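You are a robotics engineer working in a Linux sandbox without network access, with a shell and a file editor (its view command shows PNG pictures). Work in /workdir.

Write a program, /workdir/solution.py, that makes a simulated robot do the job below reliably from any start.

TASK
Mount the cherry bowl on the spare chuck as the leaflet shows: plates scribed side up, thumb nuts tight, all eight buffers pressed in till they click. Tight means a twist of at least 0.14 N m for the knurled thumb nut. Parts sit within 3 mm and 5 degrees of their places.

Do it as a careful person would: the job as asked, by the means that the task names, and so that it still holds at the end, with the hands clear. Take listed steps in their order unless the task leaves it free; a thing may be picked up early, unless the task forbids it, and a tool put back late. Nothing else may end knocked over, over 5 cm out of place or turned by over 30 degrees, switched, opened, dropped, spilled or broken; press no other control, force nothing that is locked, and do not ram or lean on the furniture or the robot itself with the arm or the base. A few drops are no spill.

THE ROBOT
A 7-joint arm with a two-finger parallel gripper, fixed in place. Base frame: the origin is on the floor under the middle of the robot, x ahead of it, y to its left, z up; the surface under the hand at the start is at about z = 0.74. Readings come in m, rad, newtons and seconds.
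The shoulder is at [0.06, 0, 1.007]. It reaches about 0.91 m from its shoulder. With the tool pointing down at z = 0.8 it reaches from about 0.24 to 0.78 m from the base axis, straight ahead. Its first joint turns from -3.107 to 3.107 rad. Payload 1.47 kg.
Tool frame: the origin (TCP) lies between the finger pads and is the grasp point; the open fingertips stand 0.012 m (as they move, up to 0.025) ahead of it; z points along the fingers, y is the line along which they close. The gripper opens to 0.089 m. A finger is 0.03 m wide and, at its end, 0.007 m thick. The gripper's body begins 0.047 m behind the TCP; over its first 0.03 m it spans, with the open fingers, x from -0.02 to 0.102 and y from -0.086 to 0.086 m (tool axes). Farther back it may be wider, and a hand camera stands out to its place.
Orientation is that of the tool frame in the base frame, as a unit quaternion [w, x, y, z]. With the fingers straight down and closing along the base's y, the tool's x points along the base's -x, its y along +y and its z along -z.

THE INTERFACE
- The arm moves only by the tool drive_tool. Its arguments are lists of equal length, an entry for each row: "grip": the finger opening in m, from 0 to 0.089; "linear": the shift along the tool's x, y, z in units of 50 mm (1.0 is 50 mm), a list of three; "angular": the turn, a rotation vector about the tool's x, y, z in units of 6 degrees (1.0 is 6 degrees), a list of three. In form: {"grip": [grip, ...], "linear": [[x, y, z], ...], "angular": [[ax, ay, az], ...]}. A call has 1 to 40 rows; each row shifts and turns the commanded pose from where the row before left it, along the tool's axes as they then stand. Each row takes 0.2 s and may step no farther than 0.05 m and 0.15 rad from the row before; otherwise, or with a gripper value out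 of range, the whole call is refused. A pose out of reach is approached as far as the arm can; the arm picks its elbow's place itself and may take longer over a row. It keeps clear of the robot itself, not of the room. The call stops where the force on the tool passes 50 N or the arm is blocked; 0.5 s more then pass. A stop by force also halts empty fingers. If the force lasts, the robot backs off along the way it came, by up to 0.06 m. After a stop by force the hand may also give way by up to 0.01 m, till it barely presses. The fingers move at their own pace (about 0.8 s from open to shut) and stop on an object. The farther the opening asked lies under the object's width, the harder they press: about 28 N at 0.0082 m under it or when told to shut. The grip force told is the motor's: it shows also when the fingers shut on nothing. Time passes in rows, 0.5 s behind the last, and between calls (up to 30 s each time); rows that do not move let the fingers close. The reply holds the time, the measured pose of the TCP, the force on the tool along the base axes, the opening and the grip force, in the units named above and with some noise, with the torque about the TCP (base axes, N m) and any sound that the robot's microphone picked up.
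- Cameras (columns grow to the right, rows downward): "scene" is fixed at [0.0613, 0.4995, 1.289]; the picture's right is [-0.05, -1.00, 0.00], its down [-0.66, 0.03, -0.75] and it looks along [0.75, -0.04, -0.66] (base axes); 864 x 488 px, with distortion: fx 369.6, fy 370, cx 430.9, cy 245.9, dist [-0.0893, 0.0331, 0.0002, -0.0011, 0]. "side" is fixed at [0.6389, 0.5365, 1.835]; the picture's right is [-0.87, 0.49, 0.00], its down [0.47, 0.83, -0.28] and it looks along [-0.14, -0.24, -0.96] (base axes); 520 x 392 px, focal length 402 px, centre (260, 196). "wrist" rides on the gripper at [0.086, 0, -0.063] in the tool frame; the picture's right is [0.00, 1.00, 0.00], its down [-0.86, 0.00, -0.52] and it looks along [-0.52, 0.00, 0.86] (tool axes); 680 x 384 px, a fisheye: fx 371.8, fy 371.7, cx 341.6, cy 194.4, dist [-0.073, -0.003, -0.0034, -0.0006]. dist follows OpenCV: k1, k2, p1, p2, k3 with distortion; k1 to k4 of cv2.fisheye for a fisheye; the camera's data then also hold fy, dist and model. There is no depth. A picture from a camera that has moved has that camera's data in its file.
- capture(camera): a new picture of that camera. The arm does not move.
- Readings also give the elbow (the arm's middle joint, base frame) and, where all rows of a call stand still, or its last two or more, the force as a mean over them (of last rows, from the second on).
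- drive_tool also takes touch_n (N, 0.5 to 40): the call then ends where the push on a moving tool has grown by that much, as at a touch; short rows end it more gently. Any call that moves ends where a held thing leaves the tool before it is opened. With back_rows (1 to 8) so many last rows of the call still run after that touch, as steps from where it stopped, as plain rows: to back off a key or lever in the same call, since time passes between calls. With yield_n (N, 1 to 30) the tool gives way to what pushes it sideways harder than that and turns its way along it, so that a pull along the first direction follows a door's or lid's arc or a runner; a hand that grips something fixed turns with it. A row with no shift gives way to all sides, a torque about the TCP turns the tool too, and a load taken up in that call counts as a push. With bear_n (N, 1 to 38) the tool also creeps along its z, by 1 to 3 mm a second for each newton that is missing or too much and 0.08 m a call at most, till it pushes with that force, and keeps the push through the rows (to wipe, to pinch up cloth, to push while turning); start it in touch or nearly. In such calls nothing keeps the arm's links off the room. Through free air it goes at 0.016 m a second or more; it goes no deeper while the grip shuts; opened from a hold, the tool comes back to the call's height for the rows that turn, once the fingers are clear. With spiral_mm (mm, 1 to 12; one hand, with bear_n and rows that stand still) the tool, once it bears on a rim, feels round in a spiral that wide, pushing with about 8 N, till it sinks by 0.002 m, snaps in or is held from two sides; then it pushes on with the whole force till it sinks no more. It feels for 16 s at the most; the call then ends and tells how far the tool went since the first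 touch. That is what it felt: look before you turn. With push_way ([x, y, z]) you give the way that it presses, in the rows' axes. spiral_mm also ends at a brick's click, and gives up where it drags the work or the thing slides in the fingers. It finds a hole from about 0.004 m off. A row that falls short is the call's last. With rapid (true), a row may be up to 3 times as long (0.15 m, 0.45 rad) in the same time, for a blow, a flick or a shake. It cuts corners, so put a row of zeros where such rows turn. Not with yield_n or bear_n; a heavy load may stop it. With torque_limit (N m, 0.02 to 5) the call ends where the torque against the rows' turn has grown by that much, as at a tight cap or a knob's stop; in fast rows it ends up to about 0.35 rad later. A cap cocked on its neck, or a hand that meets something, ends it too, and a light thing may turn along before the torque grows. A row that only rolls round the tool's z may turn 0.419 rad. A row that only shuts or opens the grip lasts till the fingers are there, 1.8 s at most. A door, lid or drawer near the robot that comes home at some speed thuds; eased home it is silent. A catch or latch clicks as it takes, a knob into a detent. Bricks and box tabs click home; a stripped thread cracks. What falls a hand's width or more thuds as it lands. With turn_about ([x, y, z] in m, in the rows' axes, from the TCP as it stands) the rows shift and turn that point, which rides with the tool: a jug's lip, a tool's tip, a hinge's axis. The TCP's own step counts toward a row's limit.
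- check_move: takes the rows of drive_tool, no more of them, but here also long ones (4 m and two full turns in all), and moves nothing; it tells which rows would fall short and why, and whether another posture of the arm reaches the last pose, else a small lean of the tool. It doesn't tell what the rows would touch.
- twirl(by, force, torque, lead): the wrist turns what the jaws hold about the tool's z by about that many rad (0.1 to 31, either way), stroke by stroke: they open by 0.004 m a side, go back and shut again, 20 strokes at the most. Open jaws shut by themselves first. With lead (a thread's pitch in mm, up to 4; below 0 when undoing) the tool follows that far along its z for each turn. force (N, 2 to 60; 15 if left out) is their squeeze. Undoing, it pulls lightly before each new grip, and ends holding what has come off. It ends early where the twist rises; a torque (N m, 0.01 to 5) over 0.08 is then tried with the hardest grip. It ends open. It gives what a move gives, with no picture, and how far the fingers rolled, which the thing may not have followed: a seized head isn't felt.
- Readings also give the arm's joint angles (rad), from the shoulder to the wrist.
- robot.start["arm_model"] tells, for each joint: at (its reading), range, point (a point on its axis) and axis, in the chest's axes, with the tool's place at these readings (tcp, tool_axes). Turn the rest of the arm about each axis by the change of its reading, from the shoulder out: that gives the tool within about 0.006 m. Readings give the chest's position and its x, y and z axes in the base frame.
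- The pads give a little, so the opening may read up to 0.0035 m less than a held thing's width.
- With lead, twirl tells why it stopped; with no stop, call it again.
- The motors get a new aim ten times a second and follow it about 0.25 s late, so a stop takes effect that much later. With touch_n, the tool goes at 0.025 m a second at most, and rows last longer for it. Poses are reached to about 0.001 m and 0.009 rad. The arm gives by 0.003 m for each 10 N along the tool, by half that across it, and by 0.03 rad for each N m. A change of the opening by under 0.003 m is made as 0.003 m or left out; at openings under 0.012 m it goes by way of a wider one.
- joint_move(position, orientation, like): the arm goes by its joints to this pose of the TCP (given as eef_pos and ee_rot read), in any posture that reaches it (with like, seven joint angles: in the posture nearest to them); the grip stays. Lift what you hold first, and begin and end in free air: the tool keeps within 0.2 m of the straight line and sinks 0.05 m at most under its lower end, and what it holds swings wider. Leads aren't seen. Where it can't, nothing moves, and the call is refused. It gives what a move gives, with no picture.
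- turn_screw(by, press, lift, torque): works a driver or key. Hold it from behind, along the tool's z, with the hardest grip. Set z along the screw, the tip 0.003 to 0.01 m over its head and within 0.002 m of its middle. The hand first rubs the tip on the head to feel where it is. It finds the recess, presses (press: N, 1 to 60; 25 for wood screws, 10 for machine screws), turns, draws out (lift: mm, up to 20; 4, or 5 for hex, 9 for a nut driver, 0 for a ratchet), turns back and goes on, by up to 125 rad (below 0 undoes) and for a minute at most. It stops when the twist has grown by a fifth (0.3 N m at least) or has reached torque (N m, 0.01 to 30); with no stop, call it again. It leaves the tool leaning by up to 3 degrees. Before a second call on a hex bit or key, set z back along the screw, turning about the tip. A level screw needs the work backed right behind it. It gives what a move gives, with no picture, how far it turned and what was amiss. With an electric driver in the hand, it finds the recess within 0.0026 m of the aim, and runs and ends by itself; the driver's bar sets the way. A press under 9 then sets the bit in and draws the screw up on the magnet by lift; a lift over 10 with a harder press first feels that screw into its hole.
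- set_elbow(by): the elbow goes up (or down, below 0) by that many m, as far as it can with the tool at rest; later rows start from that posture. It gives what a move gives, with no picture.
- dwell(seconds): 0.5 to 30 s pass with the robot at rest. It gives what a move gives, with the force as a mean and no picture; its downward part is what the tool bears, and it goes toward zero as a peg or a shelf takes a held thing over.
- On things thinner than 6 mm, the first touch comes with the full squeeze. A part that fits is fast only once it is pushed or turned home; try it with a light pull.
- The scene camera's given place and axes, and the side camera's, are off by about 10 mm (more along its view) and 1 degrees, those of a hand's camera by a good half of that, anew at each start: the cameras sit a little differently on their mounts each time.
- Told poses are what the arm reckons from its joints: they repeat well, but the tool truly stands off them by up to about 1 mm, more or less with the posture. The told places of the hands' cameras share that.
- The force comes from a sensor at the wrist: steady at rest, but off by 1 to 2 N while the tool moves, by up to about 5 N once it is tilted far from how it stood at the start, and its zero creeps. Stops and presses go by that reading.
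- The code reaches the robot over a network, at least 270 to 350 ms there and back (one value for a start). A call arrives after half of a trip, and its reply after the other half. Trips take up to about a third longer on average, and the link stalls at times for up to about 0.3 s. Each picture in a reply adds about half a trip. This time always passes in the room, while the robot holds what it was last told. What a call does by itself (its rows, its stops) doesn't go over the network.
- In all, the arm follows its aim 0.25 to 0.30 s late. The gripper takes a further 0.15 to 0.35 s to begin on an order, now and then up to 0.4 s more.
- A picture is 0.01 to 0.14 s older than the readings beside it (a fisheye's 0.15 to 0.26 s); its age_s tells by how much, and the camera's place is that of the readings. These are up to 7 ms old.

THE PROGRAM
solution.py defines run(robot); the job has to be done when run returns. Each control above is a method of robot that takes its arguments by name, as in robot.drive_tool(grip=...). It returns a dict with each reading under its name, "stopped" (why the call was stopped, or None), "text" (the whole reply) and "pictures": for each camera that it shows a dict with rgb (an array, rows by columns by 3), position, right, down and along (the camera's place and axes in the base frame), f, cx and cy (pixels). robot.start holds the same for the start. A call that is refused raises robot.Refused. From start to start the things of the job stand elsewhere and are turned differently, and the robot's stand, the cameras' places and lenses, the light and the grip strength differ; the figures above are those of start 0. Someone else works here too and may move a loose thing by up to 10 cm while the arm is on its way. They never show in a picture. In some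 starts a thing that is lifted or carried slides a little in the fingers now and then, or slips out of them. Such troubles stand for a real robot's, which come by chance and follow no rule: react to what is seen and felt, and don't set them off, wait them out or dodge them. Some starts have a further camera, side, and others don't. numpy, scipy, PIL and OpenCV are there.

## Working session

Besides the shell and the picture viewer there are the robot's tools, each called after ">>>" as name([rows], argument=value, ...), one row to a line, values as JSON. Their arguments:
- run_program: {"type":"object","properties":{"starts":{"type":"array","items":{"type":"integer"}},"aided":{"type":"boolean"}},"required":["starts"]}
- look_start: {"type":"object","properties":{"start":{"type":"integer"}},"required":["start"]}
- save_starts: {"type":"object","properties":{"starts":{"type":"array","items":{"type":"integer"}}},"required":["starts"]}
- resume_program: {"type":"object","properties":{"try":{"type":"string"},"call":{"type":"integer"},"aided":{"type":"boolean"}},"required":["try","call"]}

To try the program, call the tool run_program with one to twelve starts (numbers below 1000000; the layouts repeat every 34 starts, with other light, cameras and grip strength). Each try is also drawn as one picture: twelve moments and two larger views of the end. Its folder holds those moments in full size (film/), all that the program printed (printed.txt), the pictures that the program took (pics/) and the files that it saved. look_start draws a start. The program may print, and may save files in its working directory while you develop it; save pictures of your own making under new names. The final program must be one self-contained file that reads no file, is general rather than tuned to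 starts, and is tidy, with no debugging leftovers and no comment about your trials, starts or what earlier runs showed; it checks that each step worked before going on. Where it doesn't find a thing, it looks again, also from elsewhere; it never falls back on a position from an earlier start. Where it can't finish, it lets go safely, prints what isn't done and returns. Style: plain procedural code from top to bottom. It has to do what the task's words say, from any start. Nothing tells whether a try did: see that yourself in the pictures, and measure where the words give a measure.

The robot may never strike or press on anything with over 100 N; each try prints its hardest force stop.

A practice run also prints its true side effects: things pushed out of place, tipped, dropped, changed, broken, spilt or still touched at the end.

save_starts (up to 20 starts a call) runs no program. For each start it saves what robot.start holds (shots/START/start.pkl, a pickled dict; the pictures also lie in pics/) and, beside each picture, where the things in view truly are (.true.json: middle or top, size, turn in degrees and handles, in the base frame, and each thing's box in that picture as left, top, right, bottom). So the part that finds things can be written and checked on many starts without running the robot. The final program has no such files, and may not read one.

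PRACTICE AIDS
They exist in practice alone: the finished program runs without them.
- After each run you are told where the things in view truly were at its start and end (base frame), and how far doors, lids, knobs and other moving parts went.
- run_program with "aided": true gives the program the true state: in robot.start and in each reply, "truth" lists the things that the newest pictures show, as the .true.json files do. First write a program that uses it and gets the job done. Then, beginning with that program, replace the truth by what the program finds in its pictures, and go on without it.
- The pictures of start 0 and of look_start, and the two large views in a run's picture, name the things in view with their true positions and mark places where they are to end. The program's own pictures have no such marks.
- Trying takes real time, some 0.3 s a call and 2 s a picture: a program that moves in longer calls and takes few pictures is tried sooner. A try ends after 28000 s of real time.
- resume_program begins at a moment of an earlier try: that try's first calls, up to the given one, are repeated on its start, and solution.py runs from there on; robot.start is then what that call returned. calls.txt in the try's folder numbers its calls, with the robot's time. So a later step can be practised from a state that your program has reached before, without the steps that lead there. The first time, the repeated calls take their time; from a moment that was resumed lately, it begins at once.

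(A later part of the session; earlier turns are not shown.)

```bash
cd /workdir && cat parts/10_base.py parts/15_parts.py parts/70_grasp.py
```

```text
"""Mounts the cherry bowl on the spare chuck: plates, thumb nuts, buffers, plug, bowl."""
from contextlib import suppress

import cv2
import numpy as np
from scipy.optimize import least_squares
from scipy.spatial.transform import Rotation

MM = 0.001
DEG = np.pi / 180
UP = np.array([0.0, 0.0, 1.0])
BENCH = 0.74
OPEN = 0.089

state = {}


class Failed(Exception):
    """A step cannot be done."""


class Setback(Exception):
    """Something went amiss that another try may put right."""


# ---------------------------------------------------------------- poses

def pose(place=(0, 0, 0), turn=(0, 0, 0)):
    T = np.eye(4)
    T[:3, :3] = Rotation.from_rotvec(turn).as_matrix()
    T[:3, 3] = place
    return T


def flat(x, y, z, yaw=0.0):
    return pose((x, y, z), (0, 0, yaw))


def hand(place, yaw, tilt=0.0):
    """Tool pose with the camera's side toward yaw; a tilt above 0 lifts that side."""
    return flat(*place, yaw) @ pose(turn=(0, -tilt, 0)) @ pose(turn=(np.pi, 0, 0))


def moved(T, shift):
    T = T.copy()
    T[:3, 3] += shift
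    return T


def apply(T, points):
    """Points given in the frame T, or in each of many frames, in the frame that T is given in."""
    return np.asarray(points) @ T[..., :3, :3].swapaxes(-1, -2) + (T[:3, 3] if T.ndim == 2 else T[:, None, :3, 3])


def inverse(T):
    return np.linalg.inv(T)


def turn_of(T):
    return Rotation.from_matrix(T[:3, :3]).as_rotvec()


def yaw_of(T):
    return np.arctan2(T[1, 0], T[0, 0])


def way(yaw):
    return np.array([np.cos(yaw), np.sin(yaw), 0.0])


def wrap(angle, period=2 * np.pi):
    return (angle + period / 2) % period - period / 2


def apart(a, b):
    return float(np.hypot(a[0] - b[0], a[1] - b[1]))


def between(A, B, share):
    T = A @ pose(turn=share * turn_of(inverse(A) @ B))
    T[:3, 3] = A[:3, 3] + share * (B[:3, 3] - A[:3, 3])
    return T


def grid(xs, ys, zs):
    return np.stack(np.meshgrid(xs, ys, zs), -1).reshape(-1, 3).astype(float)


def rings(profile, count):
    """Points on circles round the z axis, given by their radii and heights."""
    return np.array([r * way(a) + z * UP for r, z in profile for a in np.arange(count) * 2 * np.pi / count])


# ---------------------------------------------------------------- the parts' measures
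# Frames, z up as mounted. Chuck: on its axis, level with the jaws' tops. Plate: under the middle of
# its arcs, x toward the outer arc. Buffer: at its shoulder. Leaflet: at its foot, x toward its back.
# The others: under their middles.

JAWS, JAW_HEIGHT = np.arange(4) * np.pi / 2, 0.066
PLATE_INNER, PLATE_OUTER, PLATE_THICK = 0.028, 0.084, 0.012
STUD_RADIUS, DOWEL_RADIUS, BUFFER_RADIUS = 0.04, 0.06, 0.074
STUD_HEIGHT, PIN_LENGTH, BORE_RADIUS, BORE_FLOOR = 0.021, 0.009, 0.012, -0.022
NUT_PITCH, NUT_SNUG, NUT_TIGHT = 1.0, 0.2, 0.16
LEAFLET_LEAN, LEAFLET_HALF, LEAFLET_LENGTH = 32 * DEG, 0.217, 0.3
BOWL_RIM, BOWL_WALL, BOWL_HEIGHT = 0.064, 0.006, 0.058
RACK_SIZE = (0.045, 0.095, 0.018)
COUNTS = {"plate": 4, "nut": 4, "buffer": 8, "plug": 1, "bowl": 1}
SIZES = {"plate": 0.035, "nut": 0.015, "buffer": 0.012, "plug": 0.02, "bowl": 0.06}
WIDTHS = {"plate": 0.0604, "nut": 0.022, "buffer": 0.018, "plug": 0.028, "bowl": 0.044}
COLOURS = {"plate": "pale", "nut": "brass", "buffer": "orange", "plug": "wood", "bowl": "cherry"}
TINTS = {"plate": (0.3, 0), "nut": (0.2, -0.7), "buffer": (1.3, -0.4), "bowl": (0.75, -0.3)}
LOOKALIKES = {"plate": ("chuck",), "nut": ("plug",), "buffer": ("bowl",), "plug": ("rack", "nut", "bowl"), "bowl": ()}
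LEAST_SCORE = {"plate": 0.55, "nut": 0.48, "buffer": 0.45, "plug": 0.55, "bowl": 0.35}

# Degrees between a part's axis and the vertical when it lies ready to be taken to its seat.
READY = {"plate": 0, "nut": 0, "buffer": 90, "plug": 0, "bowl": 0}
FLIP = pose((0, 0, PLATE_THICK), (np.pi, 0, 0))

# Radius and height of the rings that make up each round part's outside.
PROFILES = {
    "nut": [(0.008, 0), (0.0108, 0.0055), (0.0108, 0.014)],
    "buffer": [(0.009, 0), (0.009, 0.017), (0.0065, 0.022)],
    "plug": [(0.009, 0), (0.014, 0.0145), (0.014, 0.0697)],
    "bowl": [(BOWL_RIM, 0), (0.022, BOWL_HEIGHT)]
            + [(BOWL_RIM * np.cos(a), 0.0025 + 0.0495 * np.sin(a)) for a in np.arange(0, 71, 10) * DEG],
}


def drum(radius, low, high, at=(0, 0)):
    return "drum", pose((at[0], at[1], (low + high) / 2)), (radius, radius, (high - low) / 2)


SOLIDS = {
    "plate": [("sector", *drum(PLATE_OUTER, 0, PLATE_THICK)[1:])],
    "nut": [drum(0.011, 0.004, 0.014), drum(0.008, 0, 0.004)],
    "buffer": [drum(0.009, 0, 0.022), drum(0.003, -PIN_LENGTH, 0)],
    "plug": [drum(0.014, 0.014, 0.07), drum(0.01, 0, 0.014)],
    "bowl": [drum(BOWL_RIM, 0, 0.024), drum(0.057, 0, 0.035), drum(0.047, 0, 0.043), drum(0.036, 0, 0.047),
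             drum(0.022, 0, BOWL_HEIGHT)],
    "chuck": [drum(0.06, -JAW_HEIGHT, -0.057), drum(0.048, -JAW_HEIGHT, BORE_FLOOR),
              ("tube", *drum(0.048, -JAW_HEIGHT, -0.006)[1:])]
             + [("box", flat(0, 0, 0, yaw) @ pose((0.044, 0, -0.003)), (0.026, 0.016, 0.003)) for yaw in JAWS]
             + [drum(0.003, 0, height, radius * way(yaw)) for yaw in JAWS
                for radius, height in ((STUD_RADIUS, STUD_HEIGHT), (DOWEL_RADIUS, 0.01))],
    "rack": [("box", pose((0, 0, 0.009)), (RACK_SIZE[0], RACK_SIZE[1], 0.009))],
    "leaflet": [("box", pose(turn=(0, LEAFLET_LEAN - 4 * DEG, 0)) @ pose((0.08, 0, LEAFLET_LENGTH / 2)),
                 (0.082, LEAFLET_HALF + 0.002, LEAFLET_LENGTH / 2 + 0.003))],
    "column": [drum(0.09, 0, 0.34)],
}


# ---------------------------------------------------------------- choosing a grasp

def seat_pose(kind, k):
    """Where the k-th part of a kind belongs."""
    chuck = every("chuck")[0]["T"]
    if kind == "plate":
        return chuck @ flat(0, 0, 0, k * np.pi / 2)
    if kind == "nut":
        return seat_pose("plate", k) @ pose(plate_holes()[0])
    if kind == "buffer":
        return seat_pose("plate", k // 2) @ pose(plate_holes()[2 + k % 2])
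    return chuck @ pose((0, 0, PLATE_THICK if kind == "bowl" else BORE_FLOOR))


def free_seats(kind):
    return [k for k in range(COUNTS[kind]) if all(thing["seat"] != k for thing in every(kind))]


def pinch(place, yaw, tilt, width):
    """Tool pose at which the fingers, shut to width, reach down to place: by the middle of their ends
    when upright, by their lower corners when tilted."""
    T = hand((0, 0, 0), yaw, tilt)
    tip = apply(T, (-0.015 * np.clip(tilt / (30 * DEG), -1, 1), 0, tip_reach(width)))
    tip[2] = apply(T, (-0.015 * np.sign(tilt), 0, tip_reach(width)))[2]
    return moved(T, place - tip)


def make_grasp(T, width, tilt, cost, back=UP, roll=0.0):
    """A grasp: the tool's pose, the width held, how the hand is turned for setting the part down, and the way back."""
    lay = pose(turn=(roll * DEG, 0, 0)) @ hand((0, 0, 0), 0, tilt * DEG)
    return {"tool": T, "width": width, "lay": lay, "cost": cost, "back": back}


def useful_pinches(thing):
    """Grasps that take a part to its seat if it lies ready, or else turn it toward lying ready."""
    kind, T, lean = thing["kind"], thing["T"], thing["lean"]
    width, yaws = WIDTHS[kind], np.arange(0, 360, 15) * DEG

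    def low(point, height=0.0015):
        return apply(T, point) * [1, 1, 0] + (BENCH + height) * UP

    if kind == "plate":
        tilts = {0: [(0, 0)], 180: [(62, -50), (55, -57)]}.get(lean, [])
        return [make_grasp(pinch(low((0.0538, 0, 0)), yaw_of(T) + side, tilt * DEG, width), width, lay, 0)
                for side in (-np.pi / 2, np.pi / 2) for tilt, lay in tilts]
    if lean == 0 and kind != "buffer":
        place = low((0, 0, 0), {"nut": 0.003, "plug": 0.05, "bowl": 0.0485}[kind])
        return [make_grasp(pinch(place, yaw, 0, width), width, 0, 0) for yaw in yaws]
    if kind == "bowl" and T[2, 2] < 0:
        return [make_grasp(T @ pose(turn=(np.pi, 0, 0)) @ pinch(0.06 * way(yaw) - 0.013 * UP, yaw + side, tilt * DEG, BOWL_WALL),
                           BOWL_WALL, lay, cost)
                for yaw in yaws for side in (-np.pi / 2, np.pi / 2) for tilt, lay, cost in ((-57, 76, 0), (-47, 80, 0.3))]
    if lean is None or kind == "bowl":
        return []
    if lean == 90:
        to_foot, start = np.arctan2(-T[1, 2], -T[0, 2]), 0.035 if kind == "plug" else 0
        return [make_grasp(pinch(low((0, 0, start + along)), to_foot, tilt * DEG, width), width,
                           tilt if kind == "buffer" else tilt - 90, cost)
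                for tilt, along, cost in ((64, 0.0125, 0.05), (58, 0.0135, 0), (52, 0.0155, 0.1), (45, 0.018, 0.3))]
    place = low((0, 0, 0), 0.02 if kind == "plug" else 0.0015)
    return [make_grasp(pinch(place + 0.01 * way(yaw), yaw, -10 * DEG, width), width, 66, 0) for yaw in yaws]


def rough_pinches(thing):
    """Grasps that do for moving a part, however it lies. The hand comes in along its fingers. A plate that stands
    on edge is taken by its faces and set down aslant, so that it comes to lie."""
    kind, T, middle, ways = thing["kind"], thing["T"], middle_of(thing), []
    if kind == "plate":
        face = T if T[2, 2] > 0 else T @ FLIP
        ways = [(face @ flat(*(0.0538 * way(off) + height * UP), off + side), WIDTHS[kind], 3 * abs(off) + 100 * height, 0)
                for off in np.array([0, -12, 12]) * DEG for side in (-np.pi / 2, np.pi / 2) for height in (0.0015, 0.005)]
        edge = flat(0, 0, 0, np.arctan2(-face[0, 2], face[1, 2])) @ pose(turn=(np.arcsin(min(face[2, 2], 1)), 0, 0))
        pads = apply(T, [r * way(off * DEG) + PLATE_THICK / 2 * UP for r in (0.038, 0.055, 0.072) for off in (-30, 0, 30)])
        ways += [(moved(edge, pad) @ flat(0, 0, -0.008, yaw), PLATE_THICK, 30 * apart(pad, middle), 40)
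                 for pad in pads for yaw in (0, np.pi) if face[2, 2] < 0.6 and pad[2] > middle[2] - 0.005]
    elif kind == "bowl":
        ways = [(T @ flat(0, 0, 0.0485, yaw), WIDTHS[kind], 0, 0) for yaw in np.arange(0, 360, 15) * DEG]
    else:
        for turn in np.arange(0, 360, 15) * DEG:
            yaw = np.arctan2(T[1, 2], T[0, 2]) + turn
            spread = (apply(T, outline_points(kind)) - middle) @ way(yaw + np.pi / 2)
            place = middle + (spread.max() + spread.min()) / 2 * way(yaw + np.pi / 2)
            askew = 0.8 * np.hypot(T[0, 2], T[1, 2]) * abs(np.sin(2 * turn)) + 50 * (np.ptp(spread) - WIDTHS[kind])
            ways += [(flat(*(place + aside * way(yaw))[:2], max(place[2] - depth, BENCH + 0.0015), yaw), np.ptp(spread),
                      askew + 50 * abs(aside) - 100 * depth, 0)
                     for aside, depth in ((0, 0.007), (0, 0.004), (-0.01, 0.007), (0.01, 0.007))]
    found = []
    for frame, width, cost, roll in ways:
        for tilt in (0, -20, 15, 30, 45, 56, 64) if width < 0.065 else ():
            goal = frame @ pinch((0, 0, 0), 0, tilt * DEG, width)
            found.append(make_grasp(goal, width, tilt, cost + abs(tilt) * DEG + 1 - abs(goal[2, 2]), -goal[:3, 2], roll))
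    return found


def way_out(thing):
    """The shift that draws a part out from under the chuck's jaws and plates; none if it is not under them."""
    points = apply(thing["T"], outline_points(thing["kind"])) - every("chuck")[0]["T"][:3, 3]
    radii = np.hypot(*points[points[:, 2] < -0.01, :2].T)
    depth = PLATE_OUTER + 0.01 - radii[radii > 0.035].min(initial=1)
    return way(np.arctan2(*points.mean(0)[1::-1])) * np.clip(depth, 0, 0.05) + 0.004 * UP * (depth > 0)


def failures(thing, grasp):
    """How often a grasp much like this one has failed on a part."""
    return sum(np.abs((grasp["tool"] - old) * [1, 1, 1, 20]).max() < 0.2 for old in thing["tried"])


def feasible(thing, options):
    """Those of the grasps that are in reach and clear and have not failed twice, each with its opening, best first."""
    options = [option for option in options if failures(thing, option) < 2]
    found, out, solid_list = [], way_out(thing), obstacles(thing)
    for millimetres in {round(option["width"] / 0.002) * 2 for option in options}:
        group = [option for option in options if round(option["width"] / 0.002) * 2 == millimetres]
        paths = [[moved(option["tool"], shift) for shift in (0 * UP, out, 0.02 * option["back"], 0.04 * option["back"])]
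                 for option in group]
        for spare, extra in ((14, 0), (7, 0.8)):
            opening = (millimetres + spare) * MM
            costs = rate(paths, hand_points(opening, False), 0.001, solid_list)
            found += [{**option, "opening": opening, "cost": option["cost"] + cost + extra + 2 * failures(thing, option)}
                      for option, cost in zip(group, costs) if cost < np.inf]
    return sorted(found, key=lambda option: option["cost"])


def seating(thing, in_hand, opening):
    """The best free seat for a part held like this: its number and the part's pose there; None if there is none."""
    kind = thing["kind"]
    short = 0.0046 if kind == "buffer" else 0.0005
    spins = [0] if kind == "plate" else np.arange(0, 360, 15) * DEG
    options = [(k, seat_pose(kind, k) @ flat(0, 0, 0, spin)) for k in free_seats(kind) for spin in spins]
    paths = [[moved(T @ inverse(in_hand), rise * UP) for rise in (short, 0.015, 0.03)] for _, T in options]
    costs = rate(paths, hand_points(opening, False), 0.0003, obstacles(thing))
    costs += [2 * apart(middle_of({**thing, "T": T}), middle_of(thing)) for _, T in options]
    return options[costs.argmin()] if costs.min() < np.inf else None


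def useful_grasp(thing):
    """The best of the useful grasps that can be carried out, or None."""
    for grasp in feasible(thing, useful_pinches(thing))[:4]:
        if not ready(thing) or seating(thing, inverse(grasp["tool"]) @ thing["T"], grasp["opening"]):
            return grasp
    return None


def back_off(kind):
    """How far the hand draws back from a part that it has set down and that may tip over."""
    return 0.11 if kind == "bowl" else 0.06


def resting_pose(thing):
    """The tool's pose that lays the held part on a free piece of the bench near by, if possible so that it
    can be given a useful grasp there. None if there is no room. The bowl is taken right off its old place
    while a part is missing."""
    kind, grasp, others = thing["kind"], thing["grasp"], obstacles(thing)
    size, chuck = {"plate": 0.06, "bowl": 0.064, "plug": 0.035}.get(kind, 0.015), every("chuck")[0]["T"][:3, 3]
    spots = apply(state["bench"], grid(np.arange(-0.18, 0.17, 0.03), np.arange(-0.39, 0.43, 0.03), [0]))
    reach = np.linalg.norm((spots - state["model"]["point"][0])[:, :2], axis=1)
    room = distances(spots, others) - size
    good = (room > 0.008) & (reach > 0.3) & (reach < 0.66) & (np.linalg.norm((spots - chuck)[:, :2], axis=1) > 0.135 + size)
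    carried = np.linalg.norm(spots - middle_of(thing), axis=1)
    costs = 3 * carried + 4 * np.abs(reach - 0.5) - 15 * np.minimum(room, 0.06)
    if kind == "bowl" and missing():
        costs += 3 * (carried < 2.2 * BOWL_RIM)
    order, fallback = [k for k in np.argsort(costs) if good[k]], None
    laid = lifted(grasp["lay"], 0, hand_points(grasp["width"]))
    laid = moved(laid, -apply(laid @ thing["in_hand"], outline_points(kind)).mean(0) * [1, 1, 0])
    slant = np.arccos(np.clip((laid @ thing["in_hand"])[2, 2], -1, 1)) / DEG
    lean = next((lean for lean in (0, 90, 180) if abs(slant - lean) < 25), None)
    for batch in (order[:8], order[8:40:2], order[40::4]):
        options = [(costs[k], flat(*spots[k, :2], 0, yaw) @ laid) for k in batch for yaw in np.arange(0, 360, 20) * DEG]
        if not options:
            continue
        paths = [[moved(T, 0.001 * UP), T @ pose((0, 0, -back_off(kind)))] for _, T in options]
        totals = [cost for cost, _ in options] + rate(paths, hand_points(grasp["opening"], False), 0.004, others)
        for k in np.argsort(totals)[:(totals < np.inf).sum()][:60]:
            goal = options[k][1]
            fallback = goal if fallback is None else fallback
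            next_grasp = useful_grasp({**thing, "T": goal @ thing["in_hand"], "lean": lean})
            if next_grasp and next_grasp["cost"] < 1:
                return goal
    return fallback
```

```bash
cd /workdir && cat parts/80_handle.py parts/90_job.py
```

```text
# ---------------------------------------------------------------- taking and putting

def push_down(robot, force, rows=8, **options):
    """Bears straight down with a force for a moment."""
    return drive(robot, [], rest=rows, bear_n=force, push_way=(-tool()[2, :3]).tolist(), **options)


def above(goal):
    return tool()[2, 3] - goal[2, 3]


def pick(robot, thing, grasp):
    """Takes a part up; one that lies ready after a last look at it from close by."""
    kind, goal = thing["kind"], grasp["tool"]
    thing["tried"].append(goal)
    travel(robot, moved(goal, 0.04 * grasp["back"]), grasp["opening"])
    thing["sure"], view = False, ready(thing) and snap(robot)
    if view and not hidden(view, middle_of(thing) + rings([(SIZES[kind] / 2, 0)], 6), obstacles(thing)):
        found, score = fit_resting(view, kind, thing["T"], (8, 4, 2))
        shift = apart(middle_of({**thing, "T": found}), middle_of(thing))
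        LOG("hover", kind, shift * 1000, score)
        if score < 0.3 or shift > 4 * MM:
            raise Setback("the %s is not where it was" % kind)
        goal, thing["T"] = found @ inverse(thing["T"]) @ goal, found
    if drive(robot, [goal], touch_n=4) and miss(goal) > 3 * MM:
        raise Setback("the fingers met something on their way to the %s" % kind)
    drive(robot, [], 0, rest=1)
    drive(robot, [], rest=2)
    if not holding() or not min(WIDTHS[kind], grasp["width"]) - 0.009 < state["now"]["finger_gap"] < grasp["width"] + 0.004:
        drive(robot, [], grasp["opening"], rest=1)
        raise Setback("the fingers did not shut on the %s" % kind)
    thing.update(in_hand=inverse(tool()) @ thing["T"], grasp=grasp)
    thing["in_hand"][1, 3] = (inverse(goal) @ thing["T"])[1, 3]
    state["held"] = thing
    out = moved(tool(), way_out(thing))
    if drive(robot, [out, moved(out, 0.02 * UP)], step=0.008, touch_n=20):
        release(robot, thing["T"])
        raise Setback("the %s did not come free" % kind)
    thing["tried"] = []


def release(robot, T, seat=None, back=0.045 * UP):
    """Opens the fingers and draws the hand back, leaving the held part at T."""
    thing, state["held"] = state["held"], None
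    thing.update(T=T, seat=seat, range=np.inf)
    drive(robot, [], thing["grasp"]["opening"], rest=1)
    drive(robot, [moved(tool(), back)], step=0.015)


def set_down(robot):
    """Lowers the held part till it touches a free piece of the bench, or, if there is none, what is under it."""
    thing = state["held"]
    goal = resting_pose(thing)
    if goal is None:
        goal = moved(tool(), -lowest(tool(), hand_points(thing["grasp"]["width"])) * UP)
    else:
        travel(robot, moved(goal, 0.018 * UP))
    drive(robot, [moved(goal, -0.004 * UP)], step=0.003, touch_n=2)
    thing["sure"] = ready(thing)
    if thing["kind"] == "plate":
        thing["grasp"]["opening"] = max(thing["grasp"]["opening"], OPEN * (thing["lean"] == 180))
    release(robot, tool() @ thing["in_hand"], back=-back_off(thing["kind"]) * tool()[:3, 2])


def drag_plan(thing):
    """Where to set the shut fingertips on a part, and the shift that draws it toward free room and easy reach.
    None if there is no way to."""
    kind, middle, others, shell = thing["kind"], middle_of(thing), obstacles(thing), outline_points(thing["kind"])
    length, leads = (0.06, (0.25, 0)) if kind == "plate" else (0.024, (-0.15, 0))
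    top, options = middle * [1, 1, 0] + apply(thing["T"], shell)[:, 2].max() * UP, []
    for shift in rings([(length, 0)], 18):
        room = clearance(np.array([moved(thing["T"], k * shift / 3) for k in range(4)]), shell, others)
        reach = apart(middle + shift, state["model"]["point"][0])
        if room[1:].min() > min(room[0], 0.003) and on_bench(middle + 2 * shift):
            cost = 60 * max(reach - 0.55, 0.35 - reach, 0) - 100 * min(room[-1], 0.03)
            options += [(cost + abs(side) / 4 + tilt + choice, pinch(top + lead * shift, bearing(middle) + side, tilt, 0), shift)
                        for side, tilt, _ in grid(np.arange(-150, 180, 30), [0, 20, 35, 45, 55], [0]) * DEG
                        for choice, lead in enumerate(leads)]
    if not options:
        return None
    paths = [[T, moved(T, 0.03 * UP), moved(T, shift)] for _, T, shift in options]
    costs = [cost for cost, _, _ in options] + rate(paths, hand_points(0), 0.001, others)
    return options[costs.argmin()][1:] if costs.min() < np.inf else None


def drag(robot, thing, start, shift):
    """Draws a part over the bench under the shut fingertips."""
    LOG("NOTE drag", thing["kind"], shift, start[:3, 2])
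    travel(robot, moved(start, 0.025 * UP), 0)
    thing["sure"] = False
    if not drive(robot, [moved(start, -0.006 * UP)], step=0.003, touch_n=2) or above(start) > 0.004:
        raise Setback("the fingertips did not find the %s" % thing["kind"])
    push_down(robot, 5, 4)
    drive(robot, [moved(tool(), shift)], step=0.004, rest=0, bear_n=5, push_way=(-tool()[2, :3]).tolist())
    rise(robot, 0.04)
    thing["T"] = moved(thing["T"], shift)


# ---------------------------------------------------------------- seating the parts

def fit_at_heights(robot, kind, T, spread, heights, frame=np.eye(4)):
    """Pose and score of a part near T, in a new picture, trying it at several heights above that."""
    view = snap(robot)
    fits = [fit_part(view, kind, moved(T, height * UP), spread, (9, 5, 3, 2), frame) for height in heights]
    return max(fits, key=lambda one: one[1] - 20 * np.linalg.norm((one[0] - T)[:3, 3]))


def check_grip(robot):
    """Looks at the held plate or nut, which may have slid down in the fingers, and corrects its pose in the hand."""
    thing = state["held"]
    kind, T = thing["kind"], tool() @ thing["in_hand"]
    spread = (0.003, 0.001, 0.002, 0.01, 0.04, 0.06) if kind == "plate" else (0.0005, 0, 0.002, 0, 0, 0)
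    found, score = fit_at_heights(robot, kind, T, spread, (0, -0.003, -0.006), tool())
    LOG("grip", kind, (inverse(tool()) @ found - thing["in_hand"])[:3, 3] * 1000, turn_of(inverse(T) @ found) / DEG, score)
    if score > 0.45 and found[2, 3] < T[2, 3] + 1.5 * MM:
        thing["in_hand"] = inverse(tool()) @ found


def insert(robot, T, start, depth):
    """Lowers the held part toward its pose T, from a start height, till it is no more than depth above it.
    Returns the tool's pose at which it would be home."""
    thing = state["held"]
    travel(robot, moved(T @ inverse(thing["in_hand"]), start * UP))
    for _ in range(2):
        if thing["kind"] in ("plate", "nut"):
            check_grip(robot)
        goal = T @ inverse(thing["in_hand"])
        drive(robot, [moved(goal, (start - 0.002) * UP)], rest=3)
        drive(robot, [moved(goal, -0.003 * UP)], step=0.003, touch_n=4)
        LOG("touch", (tool() - goal)[:3, 3] * 1000)
        push_down(robot, 5, yield_n=1.5)
        LOG("bear", (tool() - goal)[:3, 3] * 1000)
        if above(goal) > depth:
            push_down(robot, 8, 5, spiral_mm=4)
            LOG("spiral", (tool() - goal)[:3, 3] * 1000)
        if above(goal) <= depth:
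            return goal
        rise(robot, start - above(goal) + 0.002)
    raise Setback("the %s would not go in" % thing["kind"])


def check_seated(robot, thing, spread, heights=(0,)):
    """Looks whether a part is on its seat, and returns how far it is above it. If it is not, it counts as loose again."""
    kind, T = thing["kind"], thing["T"]
    found, score = fit_at_heights(robot, kind, T, spread, heights)
    LOG("seated", kind, (found - T)[:3, 3] * 1000, turn_of(inverse(T) @ found) / DEG, score)
    if score < 0.35 or apart(found[:3, 3], T[:3, 3]) > 4.5 * MM or np.linalg.norm(turn_of(inverse(T) @ found)) > 12 * DEG:
        unseat(thing)
    return found[2, 3] - T[2, 3]


def unseat(thing):
    thing.update(seat=None, slack=False, lean=None, sure=False)
    raise Setback("the %s is not on its seat" % thing["kind"])


def seat_plate(robot, thing, k, T):
    insert(robot, T, 0.03, 0.0025)
    release(robot, T, k)
    if check_seated(robot, thing, (0.001, 0.001, 0.002, 0.02, 0.02, 0.02)) > 3.5 * MM:
        unseat(thing)


def run_down(robot, goal):
    """Spins the nut down its stud till the twist rises."""
    for _ in range(5):
        state["now"] = robot.twirl(by=24, force=15, torque=NUT_SNUG, lead=NUT_PITCH)
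        if state["now"]["stopped"] or above(goal) < -4 * MM:
            break
    LOG("nut", (tool() - goal)[:3, 3] * 1000)


def tighten(robot, opening):
    """Turns the nut on with the hardest grip, so far that the fingers slip over its knurl. Returns the greatest twist."""
    spare = state["model"]["range"][6][1] - state["now"]["joint angles"][6]
    drive(robot, [tool() @ pose(turn=(0, 0, min(spare - 1.2, 0)))], opening)
    idle, twists = state["now"]["moment"][2], []
    drive(robot, [], 0, rest=1)
    drive(robot, [], rest=1)
    for _ in range(9):
        drive(robot, [tool() @ pose(turn=(0, 0, 0.11))], rest=0)
        twists.append(state["now"]["moment"][2] - idle)
    drive(robot, [], opening, rest=1)
    LOG("twists", idle, np.array(twists))
    return max(twists)


def seat_nut(robot, thing, k, T):
    goal = insert(robot, T, 0.018, 0.0074)
    state["held"] = None
    thing.update(T=T, seat=k, slack=True)
    for _ in range(4):
        run_down(robot, goal)
        tight = tighten(robot, thing["grasp"]["opening"]) >= NUT_TIGHT
        rise(robot, 0.04 - above(goal))
        height = check_seated(robot, thing, (0.0005, 0.0005, 0.002, 0, 0, 0), (0, 0.0035, 0.007))
        if tight and height < 3 * MM:
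            thing["slack"] = False
            return
        LOG("NOTE nut again", tight, height)
        drive(robot, [moved(tool(), (height - above(goal)) * UP)], touch_n=4)
        if tight:
            state["now"] = robot.twirl(by=-3, force=40, lead=-NUT_PITCH)
    raise Failed("a thumb nut did not run down tight")


def seat_buffer(robot, thing, k, T):
    clicks = state["clicks"]
    insert(robot, T, 0.018, 0.0055)
    release(robot, T, k)
    thing.update(slack=state["clicks"] == clicks, troubles=0)
    check_seated(robot, thing, (0.001, 0.001, 0.004, 0.04, 0.04, 0))


def press_in(robot, buffer):
    """Presses on a buffer's top with the shut fingertips, harder and harder, till it clicks."""
    buffer["troubles"] += 1
    if buffer["troubles"] > 3:
        raise Failed("a buffer did not click in")
    options = [pinch(apply(buffer["T"], (0, 0, 0.022)), yaw, 0, 0) for yaw in np.arange(0, 360, 15) * DEG]
    goal = options[rate([[option] for option in options], hand_points(0), 0.002, obstacles(buffer)).argmin()]
    travel(robot, moved(goal, 0.016 * UP), 0)
    clicks = state["clicks"]
    drive(robot, [moved(goal, -0.003 * UP)], step=0.003, touch_n=3)
    LOG("top", (tool() - goal)[:3, 3] * 1000)
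    for force in (15, 26, 38):
        if state["clicks"] == clicks:
            push_down(robot, force)
            LOG("press", force, (tool() - goal)[:3, 3] * 1000, state["clicks"] - clicks)
    if state["clicks"] == clicks:
        drive(robot, [moved(tool(), -0.005 * UP)], step=0.0005, touch_n=9)
        LOG("NOTE press more", (tool() - goal)[:3, 3] * 1000, state["clicks"] - clicks)
    buffer["slack"] = state["clicks"] == clicks
    rise(robot, 0.045)
    check_seated(robot, buffer, (0.0003, 0.0003, 0.004, 0, 0, 0))


def seat_plug(robot, thing, k, T):
    insert(robot, T, 0.028, 0.003)
    push_down(robot, 15, yield_n=2)
    push_down(robot, 1, 4, yield_n=1)
    release(robot, T, k)
    view = snap(robot)
    pad = colours(view, project(view, apply(T, rings([(0.004, 0.07), (0.011, 0.07)], 12))))["dark"].mean()
    LOG("pad", pad)
    if pad < 0.6:
        unseat(thing)


def seat_bowl(robot, thing, k, T):
    insert(robot, T, 0.045, 0.003)
    push_down(robot, 15, yield_n=2)
    push_down(robot, 1, 4, yield_n=1)
    release(robot, T, k)
    if check_seated(robot, thing, (0.002, 0.002, 0.004, 0, 0, 0)) > 5 * MM:
        unseat(thing)


# ---------------------------------------------------------------- the job

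def recover(robot):
    """After a setback: what the hand still holds is put down on the bench, what it has lost is given up for
    lost, and the hand opens and draws back."""
    thing = state["held"]
    if thing and holding():
        rise(robot, 0.02)
        unwind(robot)
        set_down(robot)
        return
    if thing:
        state["held"], thing["T"] = None, tool() @ thing["in_hand"]
        forget(thing)
        drive(robot, [], thing["grasp"]["opening"], rest=1)
    draw_back(robot)


def in_the_way(thing):
    """Whether a loose part lies on the chuck, or so near it that the plates would shut it in."""
    limit = {"nut": 0.125, "buffer": 0.13, "plug": 0.14, "bowl": 0.16, "plate": 0.135}[thing["kind"]]
    return apart(middle_of(thing), every("chuck")[0]["T"][:3, 3]) < limit and thing["troubles"] < 4


def next_part(kind):
    """The part to deal with next while those of a kind are being seated, or None."""
    chuck = every("chuck")[0]["T"][:3, 3]
    parts = [thing for thing in loose(*COUNTS) if thing["kind"] == kind or (kind == "plate" and in_the_way(thing))]
    return min(parts, default=None,
               key=lambda one: (kind == "plate" and not in_the_way(one), one["troubles"] // 2, one["sure"] and ready(one),
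                                not feasible(one, useful_pinches(one)), apart(middle_of(one), chuck)))


def move_aside(robot, thing):
    """Lays a part on a free piece of the bench. If it cannot well be pinched, drags it or moves its nearest neighbour."""
    options = feasible(thing, rough_pinches(thing))
    others = [other for other in loose(*COUNTS) if other is not thing and apart(middle_of(other), middle_of(thing)) < 0.13]
    if thing["kind"] == "plate" and thing["lean"] is not None:
        plan = (not options or options[0]["cost"] > 1.5) and drag_plan(thing)
    else:
        plan = not options and (thing["troubles"] > 1 or not others) and drag_plan(thing)
    if plan:
        drag(robot, thing, *plan)
        return
    if not options:
        thing = min(others, default=None, key=lambda other: distances(middle_of(thing)[None], solids(other))[0])
        LOG("NO WAY", thing and thing["kind"])
        if thing is None or not inspect(robot, thing):
            return
        options = feasible(thing, rough_pinches(thing))
    if options:
        pick(robot, thing, options[0])
        set_down(robot)


def uncover(robot):
    """Moves the loose bowl, as a part that does not show anywhere may lie under it."""
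    for bowl in loose("bowl"):
        if inspect(robot, bowl):
            LOG("NOTE uncover")
            state["lost"] = dict(bowl)
            move_aside(robot, bowl)


def advance(robot, kind, seat, attempt):
    """Takes one step toward having all parts of a kind seated."""
    if state["lost"] or not loose(kind):
        search(robot, 1.2 * (attempt % 3 - 1))
    thing = next_part(kind)
    if thing is None and attempt % 2:
        uncover(robot)
    if thing is None or not inspect(robot, thing):
        return
    thing["troubles"] += 1
    grasp = useful_grasp(thing) if thing["kind"] == kind else None
    LOG("PART", thing["kind"], middle_of(thing), thing["lean"], "direct" if grasp else "aside")
    if grasp is None:
        move_aside(robot, thing)
        return
    pick(robot, thing, grasp)
    place = seating(thing, thing["in_hand"], grasp["opening"]) if ready(thing) else None
    if place:
        seat(robot, thing, *place)
    else:
        set_down(robot)


def seat_all(robot, kind, seat):
    """Works till all parts of a kind are seated and fast, recovering from setbacks."""
    upset, empty_handed = False, 0
    for attempt in range(14 + 5 * COUNTS[kind]):
        try:
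            if upset:
                recover(robot)
            upset = False
            CHECK(kind)
            slack = [buffer for buffer in every("buffer") if buffer["slack"]]
            if slack:
                press_in(robot, slack[0])
            elif free_seats(kind):
                advance(robot, kind, seat, attempt)
            else:
                return
        except Setback as setback:
            LOG("SETBACK", setback)
            upset = True
        empty_handed = 0 if len(every(kind)) >= COUNTS[kind] or loose(kind) else empty_handed + 1
        if empty_handed > 4:
            raise Failed("a %s was not found" % kind)
    raise Failed("not all %ss could be seated" % kind)


def get_to_know(robot):
    view = find_chuck(robot, begin(robot))
    find_leaflet(robot)
    calibrate([view] + look_round_chuck(robot))
    survey(robot)
    state["lost"] = None
    search(robot, 0)
    LOG("counts", {k: len(every(k)) for k in COUNTS})


def let_go(robot):
    """Puts down what the hand still holds, on free bench or else straight below, and takes the hand clear."""
    with suppress(Setback, robot.Refused):
        if state["held"]:
            recover(robot)
    with suppress(Setback, robot.Refused):
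        if state["held"]:
            drive(robot, [moved(tool(), -lowest(tool(), hand_points(OPEN)) * UP)], step=0.004, touch_n=2)
            release(robot, tool() @ state["held"]["in_hand"])
    state["held"] = None
    rise(robot, 0.06)


def run(robot):
    try:
        get_to_know(robot)
        seat_all(robot, "plate", seat_plate)
        seat_all(robot, "nut", seat_nut)
        seat_all(robot, "buffer", seat_buffer)
        seat_all(robot, "plug", seat_plug)
        seat_all(robot, "bowl", seat_bowl)
        print("The bowl is mounted.")
    except Exception as trouble:
        LOG(_tb.format_exc())
        print("Stopped: %s." % trouble)
        for kind, count in COUNTS.items():
            done = sum(thing["seat"] is not None and not thing["slack"] for thing in every(kind))
            if done < count:
                print("Not done: %s, %d of %d." % (kind, count - done, count))
    let_go(robot)
```

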